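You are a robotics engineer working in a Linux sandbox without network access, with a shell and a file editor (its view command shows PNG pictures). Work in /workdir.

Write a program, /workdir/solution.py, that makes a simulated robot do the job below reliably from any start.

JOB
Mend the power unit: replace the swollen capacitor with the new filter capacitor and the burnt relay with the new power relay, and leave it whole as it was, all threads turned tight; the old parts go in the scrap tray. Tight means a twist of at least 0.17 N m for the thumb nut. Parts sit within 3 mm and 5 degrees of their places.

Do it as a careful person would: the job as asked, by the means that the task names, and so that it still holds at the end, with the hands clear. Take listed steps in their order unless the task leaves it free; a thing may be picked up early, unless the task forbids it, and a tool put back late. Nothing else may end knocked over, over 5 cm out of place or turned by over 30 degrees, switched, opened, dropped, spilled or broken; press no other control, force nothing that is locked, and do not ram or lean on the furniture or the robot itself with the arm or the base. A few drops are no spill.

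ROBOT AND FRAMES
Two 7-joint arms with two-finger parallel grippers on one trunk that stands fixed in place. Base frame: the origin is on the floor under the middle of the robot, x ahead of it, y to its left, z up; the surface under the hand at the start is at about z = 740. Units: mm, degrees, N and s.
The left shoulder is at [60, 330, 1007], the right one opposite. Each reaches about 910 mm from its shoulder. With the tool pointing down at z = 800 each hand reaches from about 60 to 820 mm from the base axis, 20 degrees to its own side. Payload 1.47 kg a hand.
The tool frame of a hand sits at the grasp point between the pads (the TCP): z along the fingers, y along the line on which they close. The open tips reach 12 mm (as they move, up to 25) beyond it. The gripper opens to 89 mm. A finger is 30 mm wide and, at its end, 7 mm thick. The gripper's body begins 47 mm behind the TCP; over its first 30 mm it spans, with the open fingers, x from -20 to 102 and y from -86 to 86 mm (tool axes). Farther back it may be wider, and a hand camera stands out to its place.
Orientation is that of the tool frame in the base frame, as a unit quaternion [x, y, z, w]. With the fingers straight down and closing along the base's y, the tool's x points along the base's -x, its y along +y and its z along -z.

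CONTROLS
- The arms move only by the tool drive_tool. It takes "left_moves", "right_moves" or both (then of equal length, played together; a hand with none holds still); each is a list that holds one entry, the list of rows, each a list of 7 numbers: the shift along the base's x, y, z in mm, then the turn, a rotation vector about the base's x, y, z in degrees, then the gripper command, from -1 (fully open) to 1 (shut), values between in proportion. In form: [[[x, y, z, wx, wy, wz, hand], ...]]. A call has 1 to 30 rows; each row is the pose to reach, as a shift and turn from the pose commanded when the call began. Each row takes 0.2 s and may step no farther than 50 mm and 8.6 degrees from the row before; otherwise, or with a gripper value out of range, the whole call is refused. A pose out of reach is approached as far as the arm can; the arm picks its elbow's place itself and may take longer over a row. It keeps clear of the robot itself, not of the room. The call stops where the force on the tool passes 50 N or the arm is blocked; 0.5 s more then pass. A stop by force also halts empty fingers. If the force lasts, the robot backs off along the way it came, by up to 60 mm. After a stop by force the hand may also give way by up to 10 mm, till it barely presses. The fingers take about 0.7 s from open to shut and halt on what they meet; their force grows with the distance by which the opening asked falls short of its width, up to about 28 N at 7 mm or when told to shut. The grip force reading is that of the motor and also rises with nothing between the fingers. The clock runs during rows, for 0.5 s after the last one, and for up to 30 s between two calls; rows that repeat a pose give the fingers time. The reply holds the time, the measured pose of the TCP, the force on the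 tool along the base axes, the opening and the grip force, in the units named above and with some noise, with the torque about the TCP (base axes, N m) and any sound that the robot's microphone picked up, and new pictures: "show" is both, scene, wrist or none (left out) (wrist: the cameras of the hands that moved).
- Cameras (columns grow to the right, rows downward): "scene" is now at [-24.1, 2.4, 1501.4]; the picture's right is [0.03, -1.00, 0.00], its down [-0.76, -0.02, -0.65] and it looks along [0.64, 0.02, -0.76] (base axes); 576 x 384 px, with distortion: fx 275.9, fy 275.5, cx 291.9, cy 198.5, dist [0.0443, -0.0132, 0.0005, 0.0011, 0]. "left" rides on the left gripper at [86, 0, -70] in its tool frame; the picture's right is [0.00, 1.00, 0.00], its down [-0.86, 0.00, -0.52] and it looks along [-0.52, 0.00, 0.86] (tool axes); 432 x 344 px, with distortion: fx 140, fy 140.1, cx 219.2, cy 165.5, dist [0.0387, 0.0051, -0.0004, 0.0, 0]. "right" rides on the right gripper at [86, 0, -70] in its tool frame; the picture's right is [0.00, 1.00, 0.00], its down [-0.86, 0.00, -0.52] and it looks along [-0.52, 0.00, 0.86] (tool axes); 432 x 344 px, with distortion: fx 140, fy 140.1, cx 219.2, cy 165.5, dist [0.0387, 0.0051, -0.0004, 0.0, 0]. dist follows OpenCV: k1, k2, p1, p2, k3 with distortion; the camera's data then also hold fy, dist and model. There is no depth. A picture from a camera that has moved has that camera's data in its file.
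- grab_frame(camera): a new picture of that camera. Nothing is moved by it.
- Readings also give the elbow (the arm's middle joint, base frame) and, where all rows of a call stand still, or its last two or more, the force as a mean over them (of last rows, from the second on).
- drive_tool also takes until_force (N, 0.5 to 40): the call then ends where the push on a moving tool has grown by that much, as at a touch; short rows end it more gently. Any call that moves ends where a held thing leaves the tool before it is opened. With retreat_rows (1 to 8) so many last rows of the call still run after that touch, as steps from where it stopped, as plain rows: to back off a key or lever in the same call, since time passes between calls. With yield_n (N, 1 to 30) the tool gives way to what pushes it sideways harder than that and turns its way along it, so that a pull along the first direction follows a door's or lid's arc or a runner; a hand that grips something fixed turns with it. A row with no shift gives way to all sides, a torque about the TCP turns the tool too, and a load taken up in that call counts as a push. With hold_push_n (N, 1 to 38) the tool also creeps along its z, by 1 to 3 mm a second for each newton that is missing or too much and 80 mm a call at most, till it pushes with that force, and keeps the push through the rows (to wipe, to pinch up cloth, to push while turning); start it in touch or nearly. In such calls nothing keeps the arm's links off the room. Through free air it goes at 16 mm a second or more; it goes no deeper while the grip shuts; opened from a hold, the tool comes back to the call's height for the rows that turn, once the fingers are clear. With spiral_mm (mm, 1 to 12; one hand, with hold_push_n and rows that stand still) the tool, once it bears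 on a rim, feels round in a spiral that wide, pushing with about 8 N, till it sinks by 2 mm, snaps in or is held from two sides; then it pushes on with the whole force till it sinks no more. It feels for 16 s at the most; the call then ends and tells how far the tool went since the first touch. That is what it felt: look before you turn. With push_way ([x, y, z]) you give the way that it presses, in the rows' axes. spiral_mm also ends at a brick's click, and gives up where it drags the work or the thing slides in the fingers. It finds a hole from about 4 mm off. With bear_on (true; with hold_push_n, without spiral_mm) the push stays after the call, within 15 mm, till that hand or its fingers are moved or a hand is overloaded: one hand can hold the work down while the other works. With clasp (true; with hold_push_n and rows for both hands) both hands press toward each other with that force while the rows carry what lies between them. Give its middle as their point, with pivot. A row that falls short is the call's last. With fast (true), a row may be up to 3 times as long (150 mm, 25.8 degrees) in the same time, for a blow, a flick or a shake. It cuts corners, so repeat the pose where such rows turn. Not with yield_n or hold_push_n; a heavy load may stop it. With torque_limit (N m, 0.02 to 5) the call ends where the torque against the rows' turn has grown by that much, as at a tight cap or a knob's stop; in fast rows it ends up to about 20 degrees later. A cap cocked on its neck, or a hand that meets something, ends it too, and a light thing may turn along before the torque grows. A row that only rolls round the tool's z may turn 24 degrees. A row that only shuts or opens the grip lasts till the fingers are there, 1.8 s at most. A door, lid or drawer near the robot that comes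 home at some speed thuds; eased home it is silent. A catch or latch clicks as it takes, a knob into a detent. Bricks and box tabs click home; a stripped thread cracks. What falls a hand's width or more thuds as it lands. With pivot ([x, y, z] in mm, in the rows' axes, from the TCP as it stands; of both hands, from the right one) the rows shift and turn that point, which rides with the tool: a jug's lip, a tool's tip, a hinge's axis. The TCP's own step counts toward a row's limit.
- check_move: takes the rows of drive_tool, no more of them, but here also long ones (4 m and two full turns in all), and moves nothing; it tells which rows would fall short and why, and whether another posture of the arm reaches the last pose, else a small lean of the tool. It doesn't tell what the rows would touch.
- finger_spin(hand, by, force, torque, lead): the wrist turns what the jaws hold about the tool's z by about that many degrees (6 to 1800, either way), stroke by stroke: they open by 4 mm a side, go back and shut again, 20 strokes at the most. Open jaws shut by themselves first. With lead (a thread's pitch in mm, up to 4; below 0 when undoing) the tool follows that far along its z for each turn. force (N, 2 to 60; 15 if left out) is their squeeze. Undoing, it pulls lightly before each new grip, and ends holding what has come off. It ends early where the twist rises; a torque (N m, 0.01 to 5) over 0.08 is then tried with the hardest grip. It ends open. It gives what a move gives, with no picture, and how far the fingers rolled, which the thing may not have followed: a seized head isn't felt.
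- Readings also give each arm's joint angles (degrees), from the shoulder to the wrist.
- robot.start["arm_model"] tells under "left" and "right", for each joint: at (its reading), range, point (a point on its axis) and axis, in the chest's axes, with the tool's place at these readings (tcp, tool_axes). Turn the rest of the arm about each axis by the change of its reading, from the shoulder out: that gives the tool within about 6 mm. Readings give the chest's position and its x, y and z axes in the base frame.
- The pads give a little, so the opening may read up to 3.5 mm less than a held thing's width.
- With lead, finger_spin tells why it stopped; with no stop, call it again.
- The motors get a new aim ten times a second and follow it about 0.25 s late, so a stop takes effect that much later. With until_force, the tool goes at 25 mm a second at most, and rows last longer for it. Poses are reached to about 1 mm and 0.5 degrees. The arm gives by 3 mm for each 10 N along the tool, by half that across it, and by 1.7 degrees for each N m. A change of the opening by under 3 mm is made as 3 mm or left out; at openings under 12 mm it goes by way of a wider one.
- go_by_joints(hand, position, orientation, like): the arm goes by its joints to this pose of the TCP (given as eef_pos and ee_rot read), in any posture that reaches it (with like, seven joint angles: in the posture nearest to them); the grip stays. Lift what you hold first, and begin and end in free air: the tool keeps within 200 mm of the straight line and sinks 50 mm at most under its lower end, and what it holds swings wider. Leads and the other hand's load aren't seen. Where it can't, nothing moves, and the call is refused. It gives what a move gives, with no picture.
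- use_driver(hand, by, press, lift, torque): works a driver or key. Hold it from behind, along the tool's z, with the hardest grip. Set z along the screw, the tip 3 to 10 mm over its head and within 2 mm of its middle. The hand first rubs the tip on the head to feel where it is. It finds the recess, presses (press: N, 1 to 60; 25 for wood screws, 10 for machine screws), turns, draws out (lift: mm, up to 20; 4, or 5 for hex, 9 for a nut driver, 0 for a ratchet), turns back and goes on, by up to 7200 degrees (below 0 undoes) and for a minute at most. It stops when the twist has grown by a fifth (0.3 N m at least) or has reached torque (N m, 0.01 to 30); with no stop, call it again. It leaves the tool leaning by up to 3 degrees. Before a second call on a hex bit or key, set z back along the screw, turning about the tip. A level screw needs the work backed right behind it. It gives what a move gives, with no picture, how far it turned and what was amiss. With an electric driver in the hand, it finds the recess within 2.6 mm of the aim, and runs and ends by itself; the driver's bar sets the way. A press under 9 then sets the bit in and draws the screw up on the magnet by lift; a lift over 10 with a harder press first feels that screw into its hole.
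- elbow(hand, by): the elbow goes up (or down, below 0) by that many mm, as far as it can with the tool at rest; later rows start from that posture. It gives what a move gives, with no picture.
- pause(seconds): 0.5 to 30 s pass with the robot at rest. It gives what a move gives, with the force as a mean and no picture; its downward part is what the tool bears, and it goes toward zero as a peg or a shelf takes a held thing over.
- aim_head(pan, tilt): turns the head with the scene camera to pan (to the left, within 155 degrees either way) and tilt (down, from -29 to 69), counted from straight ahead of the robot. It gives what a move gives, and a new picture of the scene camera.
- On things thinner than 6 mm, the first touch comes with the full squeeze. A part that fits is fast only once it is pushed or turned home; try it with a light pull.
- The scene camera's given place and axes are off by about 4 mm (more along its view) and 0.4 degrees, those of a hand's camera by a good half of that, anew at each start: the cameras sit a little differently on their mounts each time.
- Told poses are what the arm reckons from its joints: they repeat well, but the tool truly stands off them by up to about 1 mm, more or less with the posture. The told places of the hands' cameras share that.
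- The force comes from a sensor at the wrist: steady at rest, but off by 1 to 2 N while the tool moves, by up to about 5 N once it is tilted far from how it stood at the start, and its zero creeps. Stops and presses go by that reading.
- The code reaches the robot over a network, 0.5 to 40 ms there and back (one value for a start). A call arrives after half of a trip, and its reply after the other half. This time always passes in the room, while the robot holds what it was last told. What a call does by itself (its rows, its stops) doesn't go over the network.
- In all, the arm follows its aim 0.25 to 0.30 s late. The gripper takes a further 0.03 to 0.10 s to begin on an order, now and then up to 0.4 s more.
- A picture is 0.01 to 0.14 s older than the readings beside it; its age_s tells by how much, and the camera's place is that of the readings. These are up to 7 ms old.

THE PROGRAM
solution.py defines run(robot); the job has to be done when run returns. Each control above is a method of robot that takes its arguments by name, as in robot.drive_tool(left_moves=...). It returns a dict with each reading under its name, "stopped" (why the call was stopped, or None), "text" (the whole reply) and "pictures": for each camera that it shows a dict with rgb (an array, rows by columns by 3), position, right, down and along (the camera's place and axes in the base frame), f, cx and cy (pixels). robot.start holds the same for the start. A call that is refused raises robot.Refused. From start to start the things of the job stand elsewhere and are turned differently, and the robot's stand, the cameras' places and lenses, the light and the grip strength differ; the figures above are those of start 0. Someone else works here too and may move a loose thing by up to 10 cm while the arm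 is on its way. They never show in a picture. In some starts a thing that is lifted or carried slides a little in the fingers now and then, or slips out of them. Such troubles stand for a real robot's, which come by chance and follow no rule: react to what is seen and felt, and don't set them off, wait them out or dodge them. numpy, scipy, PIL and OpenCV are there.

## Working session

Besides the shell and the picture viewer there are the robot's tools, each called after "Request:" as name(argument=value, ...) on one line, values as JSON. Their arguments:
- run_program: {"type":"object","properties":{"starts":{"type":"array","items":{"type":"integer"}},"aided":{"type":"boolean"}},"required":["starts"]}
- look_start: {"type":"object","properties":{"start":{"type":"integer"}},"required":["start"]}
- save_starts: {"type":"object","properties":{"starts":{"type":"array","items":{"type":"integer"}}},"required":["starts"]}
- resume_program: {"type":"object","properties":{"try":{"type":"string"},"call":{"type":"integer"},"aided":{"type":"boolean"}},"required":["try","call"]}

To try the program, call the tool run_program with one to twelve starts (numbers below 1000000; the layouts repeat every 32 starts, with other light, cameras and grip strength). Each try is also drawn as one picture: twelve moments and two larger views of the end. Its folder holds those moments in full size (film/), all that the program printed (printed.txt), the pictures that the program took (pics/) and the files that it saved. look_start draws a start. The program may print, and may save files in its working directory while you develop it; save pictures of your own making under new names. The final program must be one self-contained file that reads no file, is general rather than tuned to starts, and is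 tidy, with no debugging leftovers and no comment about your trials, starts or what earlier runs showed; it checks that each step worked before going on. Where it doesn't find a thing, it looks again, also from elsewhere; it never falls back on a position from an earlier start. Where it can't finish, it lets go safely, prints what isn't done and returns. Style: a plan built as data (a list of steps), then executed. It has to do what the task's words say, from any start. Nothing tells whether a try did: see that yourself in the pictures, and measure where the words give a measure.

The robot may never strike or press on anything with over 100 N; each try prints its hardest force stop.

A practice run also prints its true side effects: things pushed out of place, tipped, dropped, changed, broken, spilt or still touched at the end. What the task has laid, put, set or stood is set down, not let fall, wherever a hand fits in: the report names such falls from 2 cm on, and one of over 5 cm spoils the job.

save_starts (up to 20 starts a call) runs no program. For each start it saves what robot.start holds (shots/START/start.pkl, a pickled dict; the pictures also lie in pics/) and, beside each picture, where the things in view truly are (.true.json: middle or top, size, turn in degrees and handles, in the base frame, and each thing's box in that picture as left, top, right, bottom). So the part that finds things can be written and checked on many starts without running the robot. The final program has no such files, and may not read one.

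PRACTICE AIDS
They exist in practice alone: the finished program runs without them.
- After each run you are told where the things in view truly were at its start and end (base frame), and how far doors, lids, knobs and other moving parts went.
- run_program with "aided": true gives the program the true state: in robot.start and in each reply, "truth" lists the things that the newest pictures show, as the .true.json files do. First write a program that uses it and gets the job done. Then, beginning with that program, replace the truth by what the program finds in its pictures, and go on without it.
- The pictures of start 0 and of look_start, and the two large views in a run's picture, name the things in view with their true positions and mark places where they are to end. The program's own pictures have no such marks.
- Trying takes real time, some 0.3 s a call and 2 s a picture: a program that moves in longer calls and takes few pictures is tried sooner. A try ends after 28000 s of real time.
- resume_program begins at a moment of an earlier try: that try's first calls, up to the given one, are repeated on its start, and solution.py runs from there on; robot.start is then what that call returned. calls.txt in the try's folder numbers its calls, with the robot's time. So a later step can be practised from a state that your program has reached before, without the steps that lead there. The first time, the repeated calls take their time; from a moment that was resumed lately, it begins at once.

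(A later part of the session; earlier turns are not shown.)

```bash
cd /workdir/dev/src; cat 25_view.py
```

```text
# ---------------------------------------------------------------- pictures

NOMINAL_MOUNT = shift(86, 0, -70) @ turn(y=-31.12) @ turn(z=90)

# Hue (middle, half width), and the ranges of saturation and of brightness against the picture's highlights.
COLOURS = {
    "table": ((195, 30), (0.04, 0.24), (0.6, 9)),
    "slate": ((215, 14), (0.20, 0.60), (0.12, 0.85)),
    "blue": ((228, 12), (0.33, 9), (0.10, 9)),
    "orange": ((22, 14), (0.26, 9), (0.06, 9)),
    "red": ((0, 10), (0.45, 9), (0.22, 9)),
    "yellow": ((51, 11), (0.30, 9), (0.40, 9)),
    "brass": ((42, 12), (0.30, 9), (0.22, 9)),
    "brown": ((33, 22), (0.13, 0.68), (-9, 0.8)),
    "grey": ((0, 999), (-9, 0.2), (0.2, 0.78)),
    "silver": ((0, 999), (-9, 0.28), (0.25, 9)),
    "white": ((0, 999), (-9, 0.055), (0.85, 9)),
    "black": ((0, 999), (-9, 9), (-9, 0.28)),
}
# How much a match proves, for colours that the surroundings have as well.
PROOF = {"silver": 0.05, "black": 0.6}


def ramp(value, width):
    return np.clip(0.5 + value / width, 0, 1)


class View:
    """A hand camera's picture and the camera's pose (x right, y down, z along the view)."""

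    def __init__(self, picture, tool, width, mount):
        rgb = np.asarray(picture["rgb"], np.float32)
        body = rgb[-34:, 170:270].mean((0, 1))
        rgb = rgb * (body.mean() / body)
        self.rgb = rgb / np.percentile(rgb[:260].max(-1), 88)
        self.lens = np.array([[picture["f"], 0, picture["cx"] - 0.5],
                              [0, picture.get("fy", picture["f"]), picture["cy"] - 0.5], [0, 0, 1]])
        self.dist = np.array(picture.get("dist", np.zeros(5)), float)
        self.tool, self.width, self.pose = tool, width, tool @ mount
        self.eye = self.pose[:3, 3]
        self.hsv = cv2.cvtColor(cv2.GaussianBlur(self.rgb, (0, 0), 0.7), cv2.COLOR_RGB2HSV)
        self.clear = np.zeros(rgb.shape[:2], np.float32)
        self.clear[2:-2, 2:-2] = 1
        self.maps = {}

    def pixels(self, points):
        """Where points of the base frame show in the picture."""
        local = (np.asarray(points, float) - self.eye) @ self.pose[:3, :3]
        x, y = np.moveaxis(np.clip(local[..., :2] / np.maximum(local[..., 2:], 1e-3), -3, 3), -1, 0)
        k1, k2, p1, p2, k3 = self.dist
        r2 = x * x + y * y
        scale = 1 + np.minimum(r2, 4) * (k1 + np.minimum(r2, 4) * (k2 + k3 * np.minimum(r2, 4)))
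        bent = np.stack([x * scale + 2 * p1 * x * y + p2 * (r2 + 2 * x * x),
                         y * scale + p1 * (r2 + 2 * y * y) + 2 * p2 * x * y], -1)
        return bent * self.lens.diagonal()[:2] + self.lens[:2, 2]

    def on_level(self, pixels, z):
        """The points at height z that show at these pixels."""
        pixels = np.asarray(pixels, float)
        straight = cv2.undistortPoints(pixels.reshape(-1, 1, 2), self.lens, self.dist).reshape(pixels.shape)
        rays = np.concatenate([straight, np.ones_like(straight[..., :1])], -1) @ self.pose[:3, :3].T
        return self.eye + rays * (z - self.eye[2]) / np.minimum(rays[..., 2:], -1e-3)

    def without(self, hulls):
        """A copy in which whatever lies in line with each of these sets of corners counts as hidden."""
        view = copy.copy(self)
        view.clear, view.maps = self.clear.copy(), {}
        for points in hulls:
            hull = cv2.convexHull(np.round(self.pixels(points)).astype(np.int32))
            cv2.fillConvexPoly(view.clear, hull, 0)
            cv2.polylines(view.clear, [hull], True, 0, 2)
        return view

    def without_hand(self):
        tip, half = tip_reach(self.width), self.width / 2
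        pad = [(0, 0), (7.5, 0), (12, 14), (0, 46), (15, 46)]
        link = [(2, 34), (20, 34), (2, 66), (86 - half, tip + 62)]
        hulls = [[(x, side * (half + out), tip - back) for out, back in outline for x in (-FINGER_HALF, FINGER_HALF)]
                 for outline in (pad, link) for side in (-1, 1)]
        hulls.append([(x, y, -57) for x in (0, 53) for y in (-60, 60)])
        return self.without([carry(self.tool, hull) for hull in hulls])

    def colour(self, name):
        """For each pixel up to 1 where it has that colour, less than 0 where it hasn't, and 0 where it is hidden."""
        if name.startswith("not "):
            return 0.4 * self.clear - self.colour(name[4:])
        if name not in self.maps:
            (hue, hues), (pale, rich), (dim, bright) = COLOURS[name]
            h, s, v = np.moveaxis(self.hsv, -1, 0)
            match = (ramp(hues - np.abs(wrap(h - hue)), 6) * ramp(s - pale, 0.04 + 0.15 * max(pale, 0))
                     * ramp(rich - s, 0.08) * ramp(v - dim, 0.1) * ramp(bright - v, 0.12))
            self.maps[name] = (((0.6 + PROOF.get(name, 1)) * match - 0.6) * self.clear).astype(np.float32)
        return self.maps[name]

    def outlines(self):
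        """A map of twice the size that peaks on edges, faint or strong, and tells which way they run."""
        if "outlines" not in self.maps:
            large = cv2.resize(self.rgb, None, fx=2, fy=2, interpolation=cv2.INTER_CUBIC)
            light = cv2.GaussianBlur(np.maximum(large, 0.01) ** 1.5, (0, 0), 1.0)
            dx, dy = (cv2.Sobel(light, -1, *order, scale=0.25) for order in ((1, 0), (0, 1)))
            xx, yy, xy = (dx * dx).sum(-1), (dy * dy).sum(-1), (dx * dy).sum(-1)
            around = cv2.GaussianBlur(xx + yy, (0, 0), 3.0) + 0.001 * light.mean(-1) ** (2 / 3)
            self.maps["outlines"] = np.dstack([xx - yy, 2 * xy]) / around[..., None]
        return self.maps["outlines"]

    @staticmethod
    def read(image, pixels, method=cv2.INTER_LINEAR):
        """The image's values at pixels given as a table of rows and columns."""
        return cv2.remap(image, pixels.astype(np.float32), None, method, borderMode=cv2.BORDER_CONSTANT)

    def shows(self, name, points):
        """The colour's agreement at points of the base frame, given as a table of rows and columns."""
        return self.read(self.colour(name), self.pixels(points))


# ---------------------------------------------------------------- fitting shapes to pictures

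def nudged(pose, pivot, axes, nudges):
    """The pose after each row of nudges: a shift along the axes and a turn about them at the pivot."""
    nudges, pivot, axes = np.atleast_2d(nudges), carry(pose, pivot), axes[:3, :3]
    turns = Rot.from_rotvec(nudges[:, 3:] @ axes.T, degrees=True).as_matrix()
    poses = np.tile(np.eye(4), (len(nudges), 1, 1))
    poses[:, :3, :3] = turns @ pose[:3, :3]
    poses[:, :3, 3] = pivot + nudges[:, :3] @ axes.T + turns @ (pose[:3, 3] - pivot)
    return poses


def likeness(shape, poses, views):
    """How well the shape's colours agree with the pictures at each pose, from -1 to 1."""
    poses = np.reshape(poses, (-1, 4, 4))
    turns = poses[:, :3, :3].transpose(0, 2, 1)
    points, normals = shape.spots[:, 0] @ turns + poses[:, None, :3, 3], shape.spots[:, 1] @ turns
    score, total = np.zeros(len(poses)), np.zeros(len(poses))
    for view in views:
        toward = view.eye - points
        areas = np.maximum(np.sum(normals * toward, -1), 0) / np.sum(toward * toward, -1) ** 1.5
        pixels = view.pixels(points)
        for name in np.unique(shape.colours):
            chosen = shape.colours == name
            score += np.sum(areas[:, chosen] * view.read(view.colour(name), pixels[:, chosen]), 1)
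        total += np.sum(areas * (0.4 + 0.6 * view.read(view.clear, pixels)), 1)
    return score / max(total.max(), 1e-9)


def seek(shape, pose, views, spread, axes=LEVEL, rounds=9, count=140):
    """Search round a pose for the one where the colours agree best. Gives it and its likeness."""
    random, spread = np.random.default_rng(1), np.array(spread, float)
    middle, reach = np.zeros(6), spread
    for _ in range(rounds):
        nudges = np.vstack([middle, middle + reach * random.normal(size=(count, 6))])
        far = np.sum((nudges / np.maximum(spread, 1e-9)) ** 2, 1)
        scores = likeness(shape, nudged(pose, shape.middle, axes, nudges), views) - 0.002 * far
        best = nudges[np.argsort(-scores)[:count // 12]]
        middle, reach = best[:count // 30].mean(0), 0.3 * reach + 0.8 * best.std(0)
    found = nudged(pose, shape.middle, axes, middle)[0]
    return found, likeness(shape, found, views)[0]


def edges_in_sight(shape, pose, view):
    """The shape's outlines, creases and painted borders that face the camera."""
    eye = carry(inv(pose), view.eye)
    points, _, first, second, _ = np.moveaxis(shape.edges, 1, 0)
    facing = np.array([np.sum(normal * unit_vector(eye - points), 1) for normal in (first, second)])
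    crease = (np.sum(first * second, 1) < 0.7) & (facing.min(0) > 0.2)
    return shape.edges[(((facing[0] > 0) ^ (facing[1] > 0)) | crease) & ~hidden(points, eye, shape.solids)]


def trace(shape, pose, views, spread, axes=LEVEL):
    """Search round a pose for the one whose edges the pictures show best. It must fit clearly better to lie far off.

    Colours play no part, as a glossy thing takes on those of its surroundings when seen from close by.
    """
    random, spread, sights = np.random.default_rng(1), np.array(spread, float), []
    for view in views:
        points, ways = np.moveaxis(edges_in_sight(shape, pose, view)[:, :2], 1, 0)
        x, y = (view.pixels(carry(pose, points + ways)) - view.pixels(carry(pose, points))).T
        lengths = np.hypot(x, y) + 1e-6
        sights.append((view, points, np.c_[y * y - x * x, -2 * x * y] / lengths[:, None] / lengths.sum()))
    nudges = random.normal(size=(1500, 6)) * random.uniform(0.1, 1.5, (1500, 1))
    for jitter in 0.25 * 0.65 ** np.arange(7):
        poses = nudged(pose, shape.middle, axes, nudges * spread)
        scores = -0.03 * np.sum(np.log1p((4 * nudges) ** 2) + 0.3 * nudges ** 2, 1)
        for view, points, weights in sights:
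            pixels = view.pixels(points @ poses[:, :3, :3].transpose(0, 2, 1) + poses[:, None, :3, 3])
            scores += np.einsum("nec,ec->n", view.read(view.outlines(), 2 * pixels + 0.5), weights)
        best = nudges[np.argsort(-scores)[:40]]
        one, other = best[random.integers(40, size=(2, 400))]
        nudges = np.vstack([best, np.repeat(best, 10, 0) + 0.5 * (one - other) * (jitter < 0.15)
                            + jitter * random.normal(size=(400, 6)) * random.uniform(size=(400, 1))])
    return poses[scores.argmax()]


# Blur spreads the bright side of an edge into the dark one, by up to so many pixels.
GLARE = 0.8


def edge_offsets(shape, pose, view, reach):
    """The shape's points on edges in sight, their normals in the picture, and where the picture has an edge."""
    edges = edges_in_sight(shape, pose, view)
    pixels = view.pixels(carry(pose, edges[:, 0]))
    shown = view.read(view.clear, pixels[None])[0] > 0.9 if len(edges) else []
    (points, ways, _, _, warm), pixels = np.moveaxis(edges[shown], 1, 0), pixels[shown]
    if not len(points):
        return points, pixels, np.zeros(0), np.zeros(0)
    along = unit_vector(view.pixels(carry(pose, points + 0.5 * ways)) - pixels)
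    across = along[:, ::-1] * (1, -1)
    sense = np.sign(np.sum((view.pixels(carry(pose, points + 0.5 * unit_vector(warm))) - pixels) * across, 1))
    steps = np.arange(-reach - 1, reach + 1.01, 0.5)
    scan = pixels[:, None] + steps[:, None] * across[:, None]
    profile = sum(view.read(view.rgb, scan + side * along[:, None], cv2.INTER_CUBIC) for side in (-1, 0, 1)) / 3
    profile = cv2.GaussianBlur(profile, (5, 1), 1.0, borderType=cv2.BORDER_REPLICATE)
    slope = np.linalg.norm(profile[:, 2:] - profile[:, :-2], axis=-1)
    warmth = (profile[..., 0] - profile[..., 2]) / (np.abs(profile[..., 0] + profile[..., 2]) + 0.08)
    before, here, after = slope[:, :-2], slope[:, 1:-1], slope[:, 2:]
    peaks = here * (here >= before) * (here > after)
    peaks *= ramp(sense[:, None] * (warmth[:, 4:] - warmth[:, :-4]) + 0.015, 0.06)
    rows, best = np.arange(len(points)), np.argmax(peaks * np.exp(-(steps[2:-2] / reach) ** 2), 1)
    bend = np.minimum(before + after - 2 * here, -1e-6)[rows, best]
    offsets = steps[2:-2][best] + np.clip(0.25 * (before - after)[rows, best] / bend, -0.25, 0.25)
    one, other = np.maximum([profile[rows, best].sum(1), profile[rows, best + 4].sum(1)], 0.01)
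    offsets -= GLARE * (one - other) / (one + other)
    return points, across, offsets, peaks[rows, best] ** 2 / (peaks[rows, best] ** 2 + 0.04 ** 2)


def snap(shape, pose, views, spread, axes=LEVEL, reaches=(3, 3, 2, 2, 1.5, 1.5, 1.5)):
    """Move a nearly right pose till the shape's edges lie on the pictures'. Gives it and the share that do."""
    nudge, share = np.zeros(6), 0.0
    prior = 1 / np.maximum(spread, 1e-3) ** 2
    for reach in reaches:
        poses = nudged(pose, shape.middle, axes, nudge + np.vstack([np.zeros(6), 0.01 * np.eye(6)]))
        rows = []
        for view in views:
            points, across, offsets, trust = edge_offsets(shape, poses[0], view, reach)
            pixels = view.pixels([carry(each, points) for each in poses])
            rows.append(np.c_[np.sum((pixels[1:] - pixels[0]) * across, -1).T / 0.01, offsets, trust])
        rows = np.vstack(rows)
        slopes, offsets, trust, step = rows[:, :6], rows[:, 6], rows[:, 7], np.zeros(6)
        for scale in (0.6 * reach, 0.35 * reach, 0.3 * reach):
            weights = trust / (1 + ((offsets - slopes @ step) / scale) ** 2) ** 2
            step = np.linalg.solve(slopes.T * weights @ slopes + np.diag(prior),
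                                   slopes.T @ (weights * offsets) - prior * nudge)
        nudge += step
        share = np.sum(trust * (np.abs(offsets - slopes @ step) < 0.75)) / max(len(trust), 20)
    return nudged(pose, shape.middle, axes, nudge)[0], share


def find_mount(picture, width):
    """How a hand's camera truly sits, from where its own fingers show in a picture."""
    view, pads = View(picture, np.eye(4), width, NOMINAL_MOUNT), pad_shape(width)
    rough, _ = seek(pads, np.eye(4), [view], (2, 2, 1, 0, 0, 0), NOMINAL_MOUNT)
    fine, share = snap(pads, rough, [view], (3, 3, 4, 0, 0, 0), NOMINAL_MOUNT, (4, 3, 3, 2, 2, 1.5, 1.5))
    return inv(fine) @ NOMINAL_MOUNT, share


def grid(x, y, z, step):
    """A table of level points that covers these ranges."""
    return np.stack(np.broadcast_arrays(np.arange(*x, step)[:, None], np.arange(*y, step), z), -1)


def find_table(views):
    """The ranges of x and y that the table's top covers, or None."""
    points = grid((150, 1100), (-700, 900), TABLE, 5)
    top = np.max([view.shows("table", points) for view in views], 0) > 0.3
    _, labels, sizes, _ = cv2.connectedComponentsWithStats(cv2.morphologyEx(
        top.astype(np.uint8), cv2.MORPH_OPEN, np.ones((5, 5))))
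    if len(sizes) < 2 or sizes[1:, cv2.CC_STAT_AREA].max() < 3000:
        return None
    x, y, _ = points[labels == 1 + sizes[1:, cv2.CC_STAT_AREA].argmax()].T
    return tuple(np.percentile(x, [0.3, 99.7])), tuple(np.percentile(y, [0.3, 99.7]))


def search(thing, rests, views, x, y, level):
    """Look for a thing that rests within these ranges. Gives the few poses where its colours agree best."""
    shape, step, tried, found = thing.shape, thing.size / 5, [], []
    for rest in rests:
        anchor = carry(rest, shape.spots[shape.colours == thing.colour, 0].mean(0))
        cells = grid(x, y, level + anchor[2], step)
        if not cells.size:
            break
        cells = cells[np.max([view.shows(thing.colour, cells) for view in views], 0) > 0.05]
        turned = np.array([turn(z=yaw) @ shift(*-anchor) @ rest for yaw in thing.yaws])
        tried += [shift(*cell) @ turned for cell in cells[::1 + len(cells) // 300]]
    if not tried:
        return found
    tried = np.concatenate(tried)
    scores = likeness(shape, tried, views)
    while len(found) < 6 and scores.max() > 0:
        pose = tried[scores.argmax()]
        found.append(seek(shape, pose, views, (0.6 * step, 0.6 * step, 0, 0, 0, 9), rounds=6, count=90)[0])
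        alike = np.einsum("nab,ab->n", tried[:, :3, :3], pose[:3, :3]) > 2.4
        scores[alike & (np.linalg.norm((tried - pose)[:, :3, 3], axis=1) < thing.size)] = -1
    return found
```

```bash
cd /workdir/dev/src; cat 27_things.py
```

```text
# ---------------------------------------------------------------- the things of the job

def pad_shape(width):
    """The outlines of the finger pads in the tool frame; they tell how the camera sits on its mount."""
    pads = NOTHING
    for side in (-1, 1):
        outline = (line((15, 1.5 * side, -1), (15, 5 * side, -1), (1, 0, 0), step=0.6)
                   + line((15, 7.85 * side, -3), (15, 7.85 * side, -11), (1, 0, 0), step=1.6)
                   + line((15, 8.8 * side, -18), (15, 8.8 * side, -32), (1, 0, 0), step=2)
                   + line((11, 0.45 * side, 0), (-10, 0.45 * side, 0), (0, -side, 0), step=2)
                   + line((-14.9, 0, -4), (-14.9, 0, -34), (0, -side, 0), step=2)
                   + face(rectangle((-15, 15), (-40, 0)), 0, "black", side).placed(turn(x=90))
                   + face(rectangle((0, 40), sorted((0, 8 * side))), 15, "black").placed(turn(y=90)))
        pads += outline.placed(shift(0, side * width / 2, tip_reach(width)))
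    return pads


# The unit's frame lies on the table under its middle, with y toward the transformer.
STUD = shift(0, -48, 0)
BASE_TOP, SOCKET_TOP, STUD_TOP = 27.0, 36.8, 90.0
SOCKETS = (patch(square(13.8), SOCKET_TOP, "cream", 1.5).placed(STUD @ shift(x=-31))
           + patch(rectangle((-11.9, 11.9), (-14.8, 14.8)), SOCKET_TOP, "cream", 1.5).placed(STUD @ shift(x=31)))
UNIT = (prism(rectangle((-66.7, 66.7), (-94.7, 94.7)), (3, BASE_TOP), "slate", step=4).edges_only()
        + face(rectangle((-37, 66), (-16, 10)), BASE_TOP, "slate", step=8)
        + face(rectangle((-66, -38), (-16, 7)), BASE_TOP, "slate", step=8)
        + face(rectangle((40, 66), (10, 94)), BASE_TOP, "slate", step=8)
        + face(rectangle((-66, 66), (-94, -79)), BASE_TOP, "slate", step=8)
        + face(rectangle((-66, 66), (84, 94)), BASE_TOP, "slate", step=8)
        + patch(rectangle((-58, -40), (11, 81)), BASE_TOP, "yellow", 4)
        + patch(rectangle((-10, 10), (22, 76)), 81, None, 5)
        + face(rectangle((-30, -17), (31, 65)), 74, "brass", step=5) + SOCKETS.edges_only()
        + solid((-67, 67), (-95, 95), (3, BASE_TOP)) + solid((-15, 15), (17, 80), (BASE_TOP, 81))
        + solid((-33, 33), (28, 68), (BASE_TOP + 8, 74)) + solid((-3, 3), (-3, 3), (BASE_TOP, STUD_TOP)).placed(STUD))

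# A part's frame lies under the middle of its body, with z from the pins to the head and the key mark toward -y.
CAPACITOR = sum((line((3 * side, -14.6, 4), (3 * side, -14.6, 33), (0.17 * side, -1, 0), warm=(-side, 0, 0))
                 for side in (-1, 1)),
                prism(circle(14.75), (0.6, 35.3), "blue", None, "blue") + patch(circle(12.4, 24), 35.3, "silver"))
CAPACITOR.colours = np.where((CAPACITOR.spots[:, 0, 1] < -14.4) & (CAPACITOR.spots[:, 0, 2] > 3), "silver",
                             CAPACITOR.colours)
RELAY = sum((line((12.8, -12, 3.6), (12.8, 12, 3.6), (1, 0, 0), warm=UP).placed(turn(z=angle))
             for angle in (0, 90, 180, 270)),
            prism(square(12.55), (3.6, 29.3), "orange", "orange", rims=(1,))
            + prism(square(12.55), (0, 3.6), "black", None, "black", rims=(0,)))
OLD_CAPACITOR = prism(circle(14.75), (0.6, 35.3), "brown", "brown", "brown")
OLD_RELAY = prism(square(12.55), (0, 29.3), "brown", "brown", "black")
NUT = prism(circle(11, 28), (4, 13), "brass", "brass", "brass", step=2) + patch(circle(3.2, 10), 13, None, 2)
VENTS = [side * x for side in (-1, 1) for x in (20, 27, 34, 41, 48)]
GUARD = sum((patch(rectangle((x - 1.5, x + 1.5), (-17.5, 17.5)), 56, None, 6) for x in VENTS),
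            prism(rectangle((-58, 58), (-28, 28)), (0, 56), "grey", "grey", step=4, rims=(1,)))
TRAY_FLOOR = 4.0
TRAY = sum((solid((-65, 65), sorted((46 * side, 50 * side)), (0, 22))
            + solid(sorted((61 * side, 65 * side)), (-50, 50), (0, 22)) for side in (-1, 1)),
           prism(rectangle((-63, 63), (-48, 48)), (0, 22), "red", "red", step=7, rims=(1,))
           + solid((-65, 65), (-50, 50), (0, TRAY_FLOOR)))
POSTER_LEAN = turn(y=-60)
POSTER = ((patch(rectangle((0, 297), (-210, 210)), 0, None, 12)
           + face(rectangle((0, 60), (-210, 210)), 0, "not table", step=14)
           + solid((0, 297), (-210, 210), (-40, 0))).placed(POSTER_LEAN)
          + face(rectangle((-36, 0), (-250, 250)), 0, "table", step=14)
          + face(rectangle((0, 45), (210, 270)), 0, "table", step=10)
          + face(rectangle((0, 45), (-270, -210)), 0, "table", step=10))
PINS = 8.0
OFFER_HOLD = 10.5
LEAN = 25.0


class Thing:
    """A thing on the table: how it looks, the room that it takes, and where it was last seen."""

    def __init__(self, name, shape, colour, size, bounds=None, yaws=range(0, 360, 15)):
        self.name, self.shape, self.colour, self.size = name, shape, colour, size
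        self.bounds, self.rests, self.yaws = bounds or shape.solids, [LEVEL], yaws
        self.seen, self.recalled, self.holder, self.fitted, self.fell = None, None, None, False, False

    @property
    def pose(self):
        return self.seen

    @property
    def middle(self):
        return carry(self.pose, self.bounds[0].pose[:3, 3])

    def boxes(self, frame=LEVEL):
        return [] if self.pose is None else [Box(frame @ self.pose @ pose, half) for pose, half in self.bounds]


class Piece(Thing):
    """A thing that belongs on the unit, at its home. It is either fitted there, held, or lies loose.

    It is picked up for one of three purposes: to use it, to move it elsewhere, or to tip it onto a better face.
    """

    def __init__(self, name, shape, colour, extent, unit, home, fitted, depth, pins=0.0, is_round=False):
        x, y, z = extent
        super().__init__(name, shape, colour, y, [box(LEVEL, (-x / 2, x / 2), (-y / 2, y / 2), (0, z))])
        self.unit, self.home, self.fitted, self.is_new = unit, STUD @ home, fitted, not fitted
        self.width, self.length, self.depth, self.pins, self.is_round = y, z, depth, pins, is_round
        self.grip, self.purpose, self.up, self.close_views = None, None, UP, []
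        self.rests = [shift(z=pins), shift(z=z) @ turn(y=180), shift(z=y / 2) @ turn(x=-90)]
        if x != y:
            self.rests.append(shift(z=x / 2) @ turn(y=90))

    @property
    def pose(self):
        if self.holder:
            return self.holder.pose @ self.grip
        return self.place if self.fitted else self.seen

    @property
    def place(self):
        return None if self.unit.pose is None else self.unit.pose @ self.home

    @property
    def top(self):
        return self.face_toward(self.pose[2, :3])

    def face_toward(self, direction):
        """The normal, in its own frame, of the part of its surface that faces most in this direction."""
        if abs(unit_vector(direction)[2]) > 0.7:
            return np.sign(direction[2]) * UP
        angle = heading(direction)
        return turn(z=angle if self.is_round else 90 * round(angle / 90))[:3, 0]

    def span(self, normal):
        """How far it is from that face to the opposite one."""
        return self.width if self.is_round and abs(normal[2]) < 0.1 else 2 * np.abs(normal) @ self.bounds[0].half

    def tips_left(self, top):
        """How often it has to be tipped before it can be used, if this face is up."""
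        if self.pins:
            return int(self.is_new and abs(top[2]) > 0.5)
        return 0 if top[2] > 0.5 else 1 if abs(top[2]) < 0.5 and (self.is_round or abs(top[0]) > 0.5) else 2

    def tipped(self, tool):
        """The face that is up once it has been tipped by a hand that takes it at this slanting pose."""
        toward = -tool[:3, 2] @ self.pose[:3, :3]
        return self.face_toward(toward - toward @ self.top * self.top)

    def head_grasp(self, depth=None):
        """The tool pose, in its own frame, at which the fingertips reach this far down from its head.

        The hand that takes a plug-in part leans toward the robot, as it can't reach the sockets otherwise.
        """
        head = shift(z=self.length - (self.depth if depth is None else depth))
        if self.pins:
            head = head @ shift(x=-6) @ turn(y=-LEAN) @ shift(x=FINGER_HALF) @ turn(z=180)
        return head @ FINGERS_DOWN @ shift(z=-tip_reach(self.width))

    def resting(self, x, y, level, yaw):
        """The pose in which it would rest at this spot once set down, turned by yaw about the vertical."""
        pose = turn(z=yaw) @ aligning(self.pose[:3, :3] @ self.up, UP) @ self.pose
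        high = self.span(self.up) / 2 + self.pins * (self.up[2] > 0.5)
        return shift(*(x, y, level + high) - carry(pose, self.bounds[0].pose[:3, 3])) @ pose

    def grasps(self, purpose):
        """Tool poses that take it from above, each with how awkward it is.

        A new part is taken by its pin end for use, with the pins toward the camera, so that its head stands out.
        """
        top, pose = self.top, self.pose @ self.bounds[0].pose
        if purpose != "move" and (purpose == "tip") != bool(self.tips_left(top)):
            return
        lies, high = abs(top[2]) < 0.5, self.span(top)
        ahead = -UP if lies else np.array([-1.0, 0, 0])
        axes = np.eye(4)
        axes[:3, :3] = np.array([ahead, np.cross(top, ahead), top]).T
        yaws = [yaw for yaw in range(0, 360, 30 if self.is_round and not lies else 90)
                if abs(self.span((axes @ turn(z=yaw))[:3, 1]) - self.width) < 1]
        along, pitches = 0, (0, 15, -15, 30, -30, 45, -45)
        rolls = (0, 12, -12, 24, -24, 36, -36) if lies and self.is_round else (0, 8, -8, 16, -16)
        if purpose == "tip":
            pitches = (45, -45)
        elif purpose == "use" and self.is_new:
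            along, yaws, pitches = self.length / 2 - OFFER_HOLD + FINGER_HALF, (0,), (0, 12, 22)
        elif purpose == "use" and not self.pins:
            pitches = rolls = (0,)
        depth = min(26, high - (3 if self.pins else 1.5)) - high / 2
        for yaw, pitch, roll in itertools.product(yaws, pitches, rolls):
            dip = FINGER_HALF * np.sin(np.radians(abs(pitch))) + np.sin(np.radians(abs(roll))) * self.width / 4
            tool = (pose @ axes @ turn(z=yaw) @ shift(x=along) @ turn(x=roll) @ turn(y=pitch) @ turn(x=180)
                    @ shift(z=max(depth - dip, 1) - tip_reach(self.width)))
            backward = purpose == "use" and not (self.pins or self.is_round) and yaw > 0
            if purpose != "tip" or self.tips_left(self.tipped(tool)) < self.tips_left(top):
                yield abs(pitch) + abs(roll) * (1 if self.is_round else 3) + 20 * backward, tool


def read_stripe(view, pose):
    """The turn about a capacitor's axis that brings its frame's -y to the pale stripe, or None."""
    angles = np.arange(-180.0, 180.0, 2.0)
    outward = np.c_[np.sin(np.radians(angles)), -np.cos(np.radians(angles)), 0 * angles]
    points = carry(pose, 15 * outward[:, None] + np.arange(13.0, 33.0)[:, None] * UP)
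    facing = np.sum(outward @ pose[:3, :3].T * unit_vector(view.eye - points[:, 0]), 1)
    pixels = view.pixels(points)
    red, _, blue = np.moveaxis(view.read(view.rgb, pixels), -1, 0)
    pale = np.percentile(np.clip(red / np.maximum(blue, 0.05), 0, 1), 30, axis=1)
    shown = (view.read(view.clear, pixels).mean(1) > 0.7) & (facing > 0.25)

    def round_about(values, steps):
        return np.array([np.roll(values, step) for step in steps])

    flanks = np.maximum(round_about(pale, (9, 10, 11)).mean(0), round_about(pale, (-9, -10, -11)).mean(0))
    contrast = (round_about(pale, range(-5, 6)).mean(0) - flanks) * round_about(shown, range(-11, 12)).all(0)
    return angles[contrast.argmax()] if contrast.max() > 0.2 else None


def read_label(view, pose):
    """The turn about a relay's axis that brings its frame's -y to the bar beside the print on its head, or None."""
    if unit_vector(view.eye - pose[:3, 3]) @ pose[:3, 2] < 0.5:
        return None
    x, y, _ = np.moveaxis(grid((-12, 12.1), (-12.5, 12.6), 0, 0.5), -1, 0)
    bar = (np.abs(y + 10.6) < 0.8) & (np.abs(x) < 10)
    lines = (np.abs(np.abs(x + 1.1) - 3.7) < 1.7) & (np.abs(y - 0.5) < 8.5)
    label, matches = (1.5 * bar + lines).astype(np.float32), []
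    for angle in (0, 90, 180, 270):
        pixels = view.pixels(carry(pose @ turn(z=angle), grid((-15, 15.1), (-15, 15.1), 29.6, 0.5)))
        red, green, blue = np.moveaxis(view.read(view.rgb, pixels, cv2.INTER_CUBIC), -1, 0)
        paint = np.clip(2.5 * (red - blue), 0, np.maximum(red, 0))
        ink = cv2.morphologyEx(paint, cv2.MORPH_BLACKHAT, np.ones((9, 9))) / (cv2.dilate(paint, np.ones((9, 9))) + 0.1)
        matches.append(cv2.matchTemplate(np.sqrt(ink), label, cv2.TM_CCOEFF_NORMED).max())
    second, first = np.sort(matches)[-2:]
    return 90.0 * np.argmax(matches) if first > max(second + 0.05, 0.3) else None
```

```bash
cd /workdir/dev/src; cat 30_arm.py 40_rig.py
```

```text
# ---------------------------------------------------------------- moving an arm

class Arm:
    """One arm: its latest readings, and moves that keep it clear of the room."""

    LINK_MARGIN = 18.0

    def __init__(self, rig, side):
        self.rig, self.side = rig, side
        self.chain = Chain(rig.reply, side)
        self.aim = self.pose
        self.command = -1.0
        self.held = None
        self.mounts = []

    def _reading(self, name):
        return self.rig.reply[f"{self.side}_{name}"]

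    @property
    def pose(self):
        pose = shift(*self._reading("eef_pos"))
        pose[:3, :3] = Rot.from_quat(self._reading("ee_rot")).as_matrix()
        return pose

    @property
    def joints(self):
        return np.array(self._reading("joint angles"))

    @property
    def width(self):
        return self._reading("width")

    @property
    def force(self):
        return np.array(self.rig.reply.get(f"{self.side}_mean force", self._reading("force")))

    @property
    def torque(self):
        return np.array(self._reading("ft_torque"))

    @property
    def other(self):
        return self.rig.left if self.side == "right" else self.rig.right

    @property
    def parked(self):
        return apart(self.aim, self.rig.home(self)) < 1

    def view_of(self, picture):
        """The view of a picture just taken. Pictures with the open, empty hand also tell how the camera sits."""
        if self.width > OPEN - 3 and len(self.mounts) < 6:
            self.mounts.append(find_mount(picture, self.width))
        mounts, shares = map(np.array, zip(*self.mounts))
        return View(picture, self.pose, self.width, np.average(mounts, 0, (shares + 0.01) ** 8)).without_hand()

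    def look(self):
        self.rest(1)
        return self.view_of(self.rig.robot.grab_frame(camera=self.side)["pictures"][self.side])

    def move(self, *goals, step=30.0, hold=0, **options):
        """Go straight from pose to pose. Tells why the move was stopped, or None."""
        poses = [pose for a, b in zip((self.aim,) + goals, goals) for pose in poses_between(a, b, step, 7.5)]
        while poses:
            now, poses = poses[:24], poses[24:]
            rows = [[*(pose - self.aim)[:3, 3], *rotvec(pose @ inv(self.aim)), self.command] for pose in now]
            rows += rows[-1:] * (0 if poses else hold)
            stopped = self.rig.call("drive_tool", **{self.side + "_moves": [np.array(rows).tolist()]}, **options)
            if stopped and "row's line" in stopped:
                way = (now[-1] - self.aim)[:3, 3]
                share = np.clip((self.pose - self.aim)[:3, 3] @ way / max(way @ way, 1e-9), 0, 1)
                self.aim = shift(*way * share) @ self.aim
            elif stopped or any("out of reach" in key for key in self.rig.reply):
                self.aim = self.pose
                stopped = stopped or "out of reach"
            else:
                self.aim = at_height(now[-1], self.pose[2, 3]) if "hold_push_n" in options else now[-1]
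            if stopped:
                return stopped
        return None

    def go(self, goal, step=30.0, hold=0):
        """A straight move through free air."""
        self._check(self.move(goal, step=step, hold=hold))

    def _check(self, stopped):
        self.rig.check_holds()
        if stopped:
            raise Slipped(f"the {self.side} hand was stopped: {stopped}")

    def feel(self, goal, force=4.0, step=5.0):
        """Go toward a pose till something is touched. Tells how many mm of the way were left."""
        stopped = self.move(goal, step=step, until_force=force)
        self._check(stopped and "force on the tool changed" not in stopped and stopped)
        return float(np.linalg.norm((goal - self.pose)[:3, 3])) if stopped else 0.0

    def rest(self, rows=3):
        """Stand still for a moment, which gives the force as a mean."""
        self.move(self.aim, hold=rows - 1)

    def steady_force(self):
        self.rest()
        return self.force

    def open(self, width=OPEN):
        self.command = float(np.clip(1 - 2 * width / OPEN, -1, 1))
        for rows in (1, 3):
            if abs(self.width - width) > 2.5:
                self.rest(rows)
        if self.held:
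            self.held.seen, self.held.holder, self.held = self.held.pose, None, None

    def shut(self):
        self.command = 1.0
        self.move(self.aim)
        self.rest(2)
        return self.width

    def hold(self, piece, pose=None, purpose="use"):
        """Note that the piece, at this pose, is now in this hand, where the fingers have centred it."""
        piece.up = piece.tipped(self.pose) if purpose == "tip" else piece.top if pose is None else UP
        middle = piece.bounds[0].pose
        grip = inv(self.pose) @ (piece.pose if pose is None else pose) @ middle
        grip = aligning(grip[:3, :3] @ piece.face_toward(grip[1, :3]), (0, 1, 0)) @ grip
        grip[1, 3] = 0
        piece.grip, piece.holder, piece.purpose, self.held = grip @ inv(middle), self, purpose, piece
        piece.fitted = piece.fell = False

    def grips(self, piece):
        return -4.5 < self.width - piece.width < 4

    def spin(self, **options):
        stopped = self.rig.call("finger_spin", hand=self.side, **options)
        self.aim = self.pose
        self.command = 1.0 if self._reading("gripper_force") > 8 else 1 - 2 * self.width / OPEN
        return stopped or ""

    def balls(self, width=None):
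        """Balls in the tool frame that cover the hand and what it holds."""
        balls = hand_balls(self.width if width is None else width)
        if not self.held:
            return balls
        (pose, half), pins = self.held.bounds[0], self.held.pins
        points = np.vstack([corners(Box(pose, half - 5)), corners(Box(pose, (half - 5) * (0.3, 1, 1))),
                            [(0, 0, 5 - pins)]])
        return np.vstack([balls, np.c_[carry(self.held.grip, points), np.full(len(points), 6)]])

    def hand_gap(self, poses, boxes, width=None):
        """How far the hand stays from the boxes at these tool poses."""
        balls = self.balls(width)
        return (distance_to(boxes, np.array([carry(pose, balls[:, :3]) for pose in poses])) - balls[:, 3]).min()

    def clearance(self, postures, boxes, width=None, shun_other=False):
        """How far each posture stays from the boxes; the links count as padded by their margin."""
        hand = self.balls(width)
        middles, radii = self.chain.balls(postures.reshape(-1, 7), hand)
        radii = radii + self.LINK_MARGIN * (np.arange(len(radii)) < len(radii) - len(hand))
        gaps = distance_to(boxes, middles) - radii
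        if shun_other:
            others, sizes = self.other.chain.balls(self.other.joints, self.other.balls())
            others, sizes = others[0, sizes > 5.8], sizes[sizes > 5.8]
            between = np.linalg.norm(middles[:, :, None] - others, axis=-1) - sizes
            gaps = np.minimum(gaps, between.min(-1) - radii - 8)
        return gaps.min(-1).reshape(postures.shape[:-1])

    def _merits(self, firsts, poses, width):
        """How well each posture for the first pose suits straight moves through the others."""
        way = [pose for a, b in zip(poses, poses[1:]) for pose in poses_between(a, b, 25, 10)]
        paths = self.chain.follow(firsts, [poses[0]] + way)
        gap = self.clearance(paths, self.rig.room(), width, self.other.parked).min(1)
        play = self.chain.play(paths).min(1)
        merit = (np.minimum(gap, 30) + np.minimum(play, 25) + 0.6 * np.minimum(np.abs(paths[..., 5]).min(1), 25)
                 + 0.6 * np.minimum(paths[..., 3].min(1), 45) - 0.25 * np.abs(firsts[:, 2])
                 - 0.08 * np.abs(firsts[:, 4]) - 0.02 * np.abs(firsts - self.joints).sum(1))
        return np.where((gap > 0) & (play > 7) & (paths[..., 3].min(1) > 18), merit, -np.inf)

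    def postures_for(self, poses, width=None):
        """Postures for the first pose from which the others can be reached in straight moves, best first."""
        firsts = self.chain.postures(poses[0], self.joints)
        merits = self._merits(firsts, poses, width) if len(firsts) else np.zeros(0)
        order = np.argsort(-merits)[:np.isfinite(merits).sum()]
        return firsts[order], merits[order]

    def reaches(self, *poses, width=None):
        return len(self.postures_for(poses, width)[0]) > 0

    def _free(self, paths, boxes):
        """Which paths of postures keep away from the boxes and the other arm, as far as their ends allow."""
        gaps = self.clearance(paths, boxes, shun_other=True)
        along = np.linspace(0, 1, paths.shape[1])
        needed = np.minimum(12, np.minimum(gaps[:, :1] - 1 + 15 * along, gaps[:, -1:] - 1 + 15 * (1 - along)))
        return (gaps >= needed).all(1) & (gaps[:, -1] > -8)

    def _low(self, paths):
        """Which paths of postures take the tool no higher, and no nearer to the table's edge, than their ends do."""
        x, _, z = self.chain.forward(paths.reshape(-1, 7))[0][:, :3, 3].T.reshape(3, len(paths), -1)
        return (x.min(1) > x[:, [0, -1]].min(1) - 20) & (z.max(1) < z[:, [0, -1]].max(1) + 25)

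    def _route(self, goal, boxes, low):
        """Postures that lead to the goal posture without coming near anything, or None."""
        start, steps = self.joints, np.linspace(0, 1, 14)[:, None]
        for spread in (0, 8, 16, 28, 40):
            vias = (start + goal) / 2 + spread * self.rig.random.normal(size=(60 if spread else 1, 7))
            vias = vias[self.chain.play(vias) > 3]
            if not len(vias):
                continue
            paths = np.concatenate([start + steps * (vias - start)[:, None],
                                    vias[:, None] + steps * (goal - vias)[:, None]], 1)
            free = self._free(paths, boxes) & (self._low(paths) | (not low))
            if free.any():
                detours = np.linalg.norm(vias - (start + goal) / 2, axis=1)
                return [vias[free][detours[free].argmin()], goal] if spread else [goal]
        return None

    def travel(self, pose, then=(), width=None):
        """Go to a pose in free air, in a posture that also suits the straight moves to follow."""
        boxes, poses = self.rig.room() + self.rig.obstacles(), [pose, *then]
        for _ in range(3):
            goals, merits = self.postures_for(poses, width)
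            straight = self.chain.follow(self.joints, [self.aim] + poses_between(self.aim, pose, 15, 6))
            if (self.chain.play(straight).min() > 6 and self._free(straight, boxes)[0]
                    and self._merits(straight[:, -1], poses, width)[0] > max(merits, default=-1e3) - 14):
                return self.go(pose, 40)
            tries = [(goal, True) for goal in goals[:3] if self.held] + [(goal, False) for goal in goals[:8]]
            route = next(filter(None, (self._route(goal, boxes, low) for goal, low in tries)), None)
            if route and self._follow(route, pose):
                return None
        raise Slipped(f"the {self.side} arm has no free way to {np.round(pose[:3, 3])}")

    def _follow(self, route, end):
        """Go through the postures of a route in short legs. Tells whether the robot took them all."""
        for target in route:
            start = self.joints
            legs = int(np.ceil(np.max(np.abs(target - start) / [25, 20, 30, 25, 60, 40, 120]) + 1e-6))
            for leg in range(1, legs + 1):
                posture = start + (target - start) * leg / legs
                pose = end if leg == legs and target is route[-1] else self.chain.forward(posture)[0][0]
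                try:
                    stopped = self.rig.call("go_by_joints", hand=self.side, position=pose[:3, 3].tolist(),
                                            orientation=Rot.from_matrix(pose[:3, :3]).as_quat().tolist(),
                                            like=posture.tolist())
                except self.rig.robot.Refused:
                    return False
                self.aim = self.pose if stopped else pose
                self._check(stopped)
        return True


# ---------------------------------------------------------------- knowing where things are

ON_THE_LEVEL = (3, 3, 0.6, 0.3, 0.3, 5)
ASKEW = (4, 4, 5, 10, 10, 6)
HELD_FAST = (1, 0.3, 1, 0.4, 0.8, 0.5)
SLID = (5, 0.3, 5, 0.4, 1.0, 0.5)
TIPPED = (5, 0.3, 5, 0.4, 8, 0.5)
FOUND = 0.75


class Rig:
    """The robot, and what it knows of the things on the table."""

    def __init__(self, robot):
        self.robot, self.reply = robot, robot.start
        self.left, self.right = Arm(self, "left"), Arm(self, "right")
        self.random = np.random.default_rng(0)
        self.table, self.overview, self.taken, self.scrap = None, [], [], np.zeros((0, 3))
        self.unit = unit = Thing("power unit", UNIT, "yellow", 40)
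        self.tray = Thing("scrap tray", TRAY, "red", 100, yaws=range(0, 180, 15))
        self.poster = Thing("poster", POSTER, "not table", 100, yaws=range(-40, 41, 10))
        capacitor = dict(extent=(30, 30, 36), unit=unit, home=shift(31, 0, 37), depth=22, pins=PINS, is_round=True)
        relay = dict(extent=(26, 26, 30), unit=unit, home=shift(-31, 0, 37), depth=22, pins=PINS)
        self.pieces = {piece.name: piece for piece in (
            Piece("thumb nut", NUT, "brass", (22, 22, 13), unit, shift(z=83), True, 11, is_round=True),
            Piece("guard", GUARD, "grey", (116, 56, 56), unit, shift(z=BASE_TOP), True, 24),
            Piece("swollen capacitor", OLD_CAPACITOR, "brown", fitted=True, **capacitor),
            Piece("burnt relay", OLD_RELAY, "brown", fitted=True, **relay),
            Piece("filter capacitor", CAPACITOR, "blue", fitted=False, **capacitor),
            Piece("power relay", RELAY, "orange", fitted=False, **relay))}
        self.things = [unit, self.tray, self.poster, *self.pieces.values()]

    def call(self, name, **arguments):
        self.reply = getattr(self.robot, name)(**arguments)
        return self.reply["stopped"]

    def check_holds(self):
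        for arm in (self.left, self.right):
            piece = arm.held
            if piece and not arm.grips(piece):
                piece.recalled, piece.fell = piece.pose, True
                piece.seen, piece.holder, arm.held = None, None, None
                raise Slipped(f"the {piece.name} slipped out of the {arm.side} hand")

    def room(self):
        """Boxes for the wall on the table's left, the bench on its right and the poster at its back."""
        (front, _), (right, left) = self.table
        poster = self.poster.boxes() or [box(LEVEL, (front + 380, front + 700), (right, left), (0, 1010))]
        return poster + [box(LEVEL, (-1000, 1500), (left + 40, left + 500), (0, 2200)),
                         box(LEVEL, (front - 220, 1500), (right - 1000, right - 50), (0, 855))]

    def obstacles(self, but=None, floor=25.0):
        """Boxes for the table, with so much clutter on it, and for all that stands there."""
        return [box(LEVEL, *self.table, (TABLE - 40, TABLE + floor))] + [
            each for thing in self.things if thing is not but and not thing.holder for each in thing.boxes()]

    def _settle(self, thing, pose, views, spread, axes=LEVEL, rough=True):
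        """Fit a thing to the views from a rough or a nearly right pose. Gives the pose and a score of up to 2."""
        frame = inv(thing.pose if thing is self.unit and thing.pose is not None else pose)
        others = [each for other in self.things if other is not thing for each in other.boxes(frame)]
        shape = thing.shape + Shape([], [], [], others)
        if rough:
            pose = seek(shape, pose, views, spread, axes, rounds=6)[0]
        pose, share = snap(shape, pose, views, spread, axes)
        return pose, share + likeness(shape, pose, views)[0]

    def _masked(self, views, things, above=0.0):
        """The views without what these things hide, as far as they stand out over that level."""
        hulls = [corners(each) for thing in things for each in thing.boxes()]
        return [view.without([hull for hull in hulls if hull[:, 2].max() > above + 1
                              and (carry(inv(view.pose), hull)[:, 2] > 15).all()]) for view in views]

    def _surfaces(self, thing):
        """Where a thing may rest: ranges of x and y, and a level."""
        x, y = self.table
        yield (self.unit.middle[0] + 80, x[1]) if thing is self.poster else x, y, TABLE
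        if thing.fell:
            is_scrap = thing.pins and not thing.is_new
            for support in [self.unit, self.pieces["guard"]] + [self.tray] * (not is_scrap):
                if support is not thing and support.pose is not None:
                    x, y, z = corners(support.boxes()[0]).T
                    yield (x.min(), x.max()), (y.min(), y.max()), z.max()

    def spot(self, thing, views, near=None):
        """Look for a thing in these views, everywhere or near a point. Tells whether it is there."""
        is_piece, tries = isinstance(thing, Piece), []
        others = [other for other in self.things if other is not thing]
        views = self._masked(views, [other for other in others if other.holder])
        rivals = [other for other in others if not other.fitted or thing is not self.unit]
        rests = thing.rests if thing.fell or (is_piece and thing.pins) else thing.rests[:1]
        for x, y, level in self._surfaces(thing):
            if near is not None:
                x, y = (np.clip((at - 135, at + 135), *ends) for at, ends in zip(near, (x, y)))
            tries += search(thing, rests, self._masked(views, rivals, level), x, y, level)
        if thing.fell:
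            tries += [raised(thing.place, by) for by in (0, 6)]
        fits = [self._settle(thing, pose, views, ON_THE_LEVEL) for pose in tries]
        if thing.pose is not None:
            thing.recalled = thing.pose
            last = thing.pose if is_piece else flat(*thing.pose[:2, 3], yaw=heading(thing.pose[:3, 0]))
            fits += [self._settle(thing, last, views, ON_THE_LEVEL, rough=rough) for rough in (False, True)]
        pose, score = max(fits, key=lambda fit: fit[1], default=(None, 0.0))
        if pose is not None and is_piece and (near is not None or thing.fell):
            askew, other_score = self._settle(thing, pose, views, ASKEW)
            if other_score > score + 0.1:
                pose, score = askew, other_score
        if score <= FOUND:
            thing.seen = None
            return False
        if thing is self.pieces["guard"] and pose[:3, 0] @ thing.recalled[:3, 0] < 0:
            pose = pose @ turn(z=180)
        thing.seen = pose
        if thing.fell and pose[2, 2] > 0.95 and np.linalg.norm((pose - thing.place)[:3, 3] * (1, 1, 0.4)) < 6:
            thing.fitted = True
        return True

    def refine_by_sockets(self, view):
        """Correct the unit's place by its empty sockets alone."""
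        views = self._masked([view], [piece for piece in self.pieces.values() if piece.holder or piece.fitted])
        pose, share = snap(SOCKETS + Shape([], [], [], UNIT.solids), self.unit.pose, views, (1.5, 1.5, 0, 0, 0, 0))
        if share > 0.6:
            self.unit.seen = pose

    def regrip(self, arm, view):
        """Measure how the piece sits in the hand, where it may have slid."""
        piece = arm.held
        piece.grip = inv(arm.pose) @ self.held_pose(piece, view)

    def held_pose(self, piece, view, firm=HELD_FAST):
        """The pose of a held piece. It counts as having slid, or tipped, only if that fits the view clearly better."""
        axes = piece.holder.pose
        best, best_score = self._settle(piece, piece.pose, [view], firm, axes, rough=False)
        for spread, margin in ((SLID, 0.1), (TIPPED, 0.2)):
            pose, score = self._settle(piece, piece.pose, [view], np.maximum(spread, firm), axes)
            if score > best_score + margin:
                best, best_score = pose, score
        return best

    def on_table(self, x, y, z=0.0):
        """The point that lies so far from the middle of the table's front edge."""
        (front, _), sides = self.table
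        return np.array([front + x, np.mean(sides) + y, TABLE + z])

    def home(self, arm):
        """The pose in which a hand is out of the way and overlooks the table."""
        return over(*self.on_table(0, 200 if arm is self.left else -330, 320))

    def park(self, arm):
        if not arm.held and arm.width < OPEN - 3:
            arm.open()
        if not arm.parked:
            arm.travel(self.home(arm))

    def overviews(self):
        """Views of the whole table: first from where the hands park, then from elsewhere."""
        for arm in (self.right, self.left):
            self.park(arm)
        self.overview = [self.left.look(), self.right.look()]
        yield self.overview
        for forward, outward, yaw in ((150, -120, 0), (200, 0, 50), (280, -100, -50), (-60, -100, 0)):
            for arm, side in ((self.left, 1), (self.right, -1)):
                pose = shift(forward, side * outward, -20) @ self.home(arm) @ turn(z=side * yaw)
                if arm.hand_gap([pose], self.room()) > 15 and arm.reaches(pose):
                    arm.travel(pose)
                    yield [arm.look()]
                    self.park(arm)

    def look_at(self, arm, point, distance, yaws=range(0, 360, 45)):
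        """Go and take a picture of a point from close by. Gives the view, or None if the hand can't get there."""
        boxes, poses = self.room() + self.obstacles(), []
        for lean in (0, LEAN):
            above = shift(*point) @ turn(y=-lean) @ shift(z=distance)
            poses += sorted((above @ over(0, 0, 0, yaw) @ shift(x=back) for back in (0, 50) for yaw in yaws),
                            key=lambda pose: np.linalg.norm(rotvec(pose @ inv(arm.aim))) + 2 * apart(pose, above))
        for pose in poses:
            if arm.hand_gap([pose], boxes) > 12 and arm.reaches(pose):
                self.park(arm.other)
                if not arm.held:
                    arm.open()
                arm.travel(pose)
                return arm.look()
        return None

    def _close_views(self, x, y):
        """Views of a spot on the table from opposite sides."""
        for yaws in ((0, 45, -45), (180, 135, -135), (90, -90)):
            arms = (self.left, self.right) if y > self.unit.middle[1] - 150 else (self.right, self.left)
            view = next(filter(None, (self.look_at(arm, (x, y, TABLE), 180, yaws) for arm in arms)), None)
            if view:
                yield [view]

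    def find(self, thing):
        """Make sure that the thing's place is known. Look where it last was, then everywhere, then round the unit."""
        if thing is not self.unit:
            self.find(self.unit)
        if thing.pose is not None:
            return
        searches = [self.overviews()]
        if thing is not self.unit and thing.recalled is not None:
            searches = [self._close_views(*thing.recalled[:2, 3]), *searches, self._close_views(*self.unit.middle[:2])]
        if not any(self.spot(thing, views) for views in itertools.chain(*searches)):
            raise Failed(f"the {thing.name} is nowhere to be seen")

    def measure(self, thing, view):
        """Measure a thing's pose in a close view. Tells how far off it was."""
        before = thing.middle
        if not self.spot(thing, [view], before):
            raise Slipped(f"the {thing.name} isn't where it was")
        return float(np.linalg.norm(thing.middle - before))

    def inspect(self, arm, thing, distance=125.0):
        """Go and measure a thing from close by. Gives the view, or None if the hand can't get there."""
        self.find(thing)
        view = self.look_at(arm, thing.middle, distance)
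        if view:
            self.measure(thing, view)
        return view

    def free_poses(self, piece, wish, yaws):
        """Poses in which the piece would rest on bare table with room round it, the most wished for first."""
        (front, back), (right, left) = self.table
        points, found = grid((front + 10, back), (right + 10, left - 10), TABLE, 5), []
        bare = np.max([view.shows("table", points) for view in self.overview], 0) > 0.1
        bare &= distance_to(self.obstacles(piece, floor=-30) + self.room() + self.taken, points + 8 * UP) > 8
        middle, half = piece.bounds[0]
        for rank, yaw in enumerate(yaws):
            pose, footprint = piece.resting(0, 0, TABLE, yaw), np.zeros((45, 45), np.uint8)
            outline = corners(Box(pose @ middle, np.maximum(half + 14, 40)))[:, 1::-1] / 5 + 22
            cv2.fillConvexPoly(footprint, cv2.convexHull(outline.round().astype(np.int32)), 1)
            roomy = cv2.erode(bare.astype(np.uint8), footprint, borderType=cv2.BORDER_CONSTANT, borderValue=0)
            spare = 5 * cv2.distanceTransform(roomy, cv2.DIST_L2, 3)[::3, ::3]
            found += [(np.linalg.norm(spot - wish) + 15 * rank - 6 * min(extra, 30), shift(*spot) @ pose)
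                      for spot, extra in zip(points[::3, ::3, :2][spare > 0], spare[spare > 0])]
        return [pose for _, pose in sorted(found, key=lambda each: each[0])]
```

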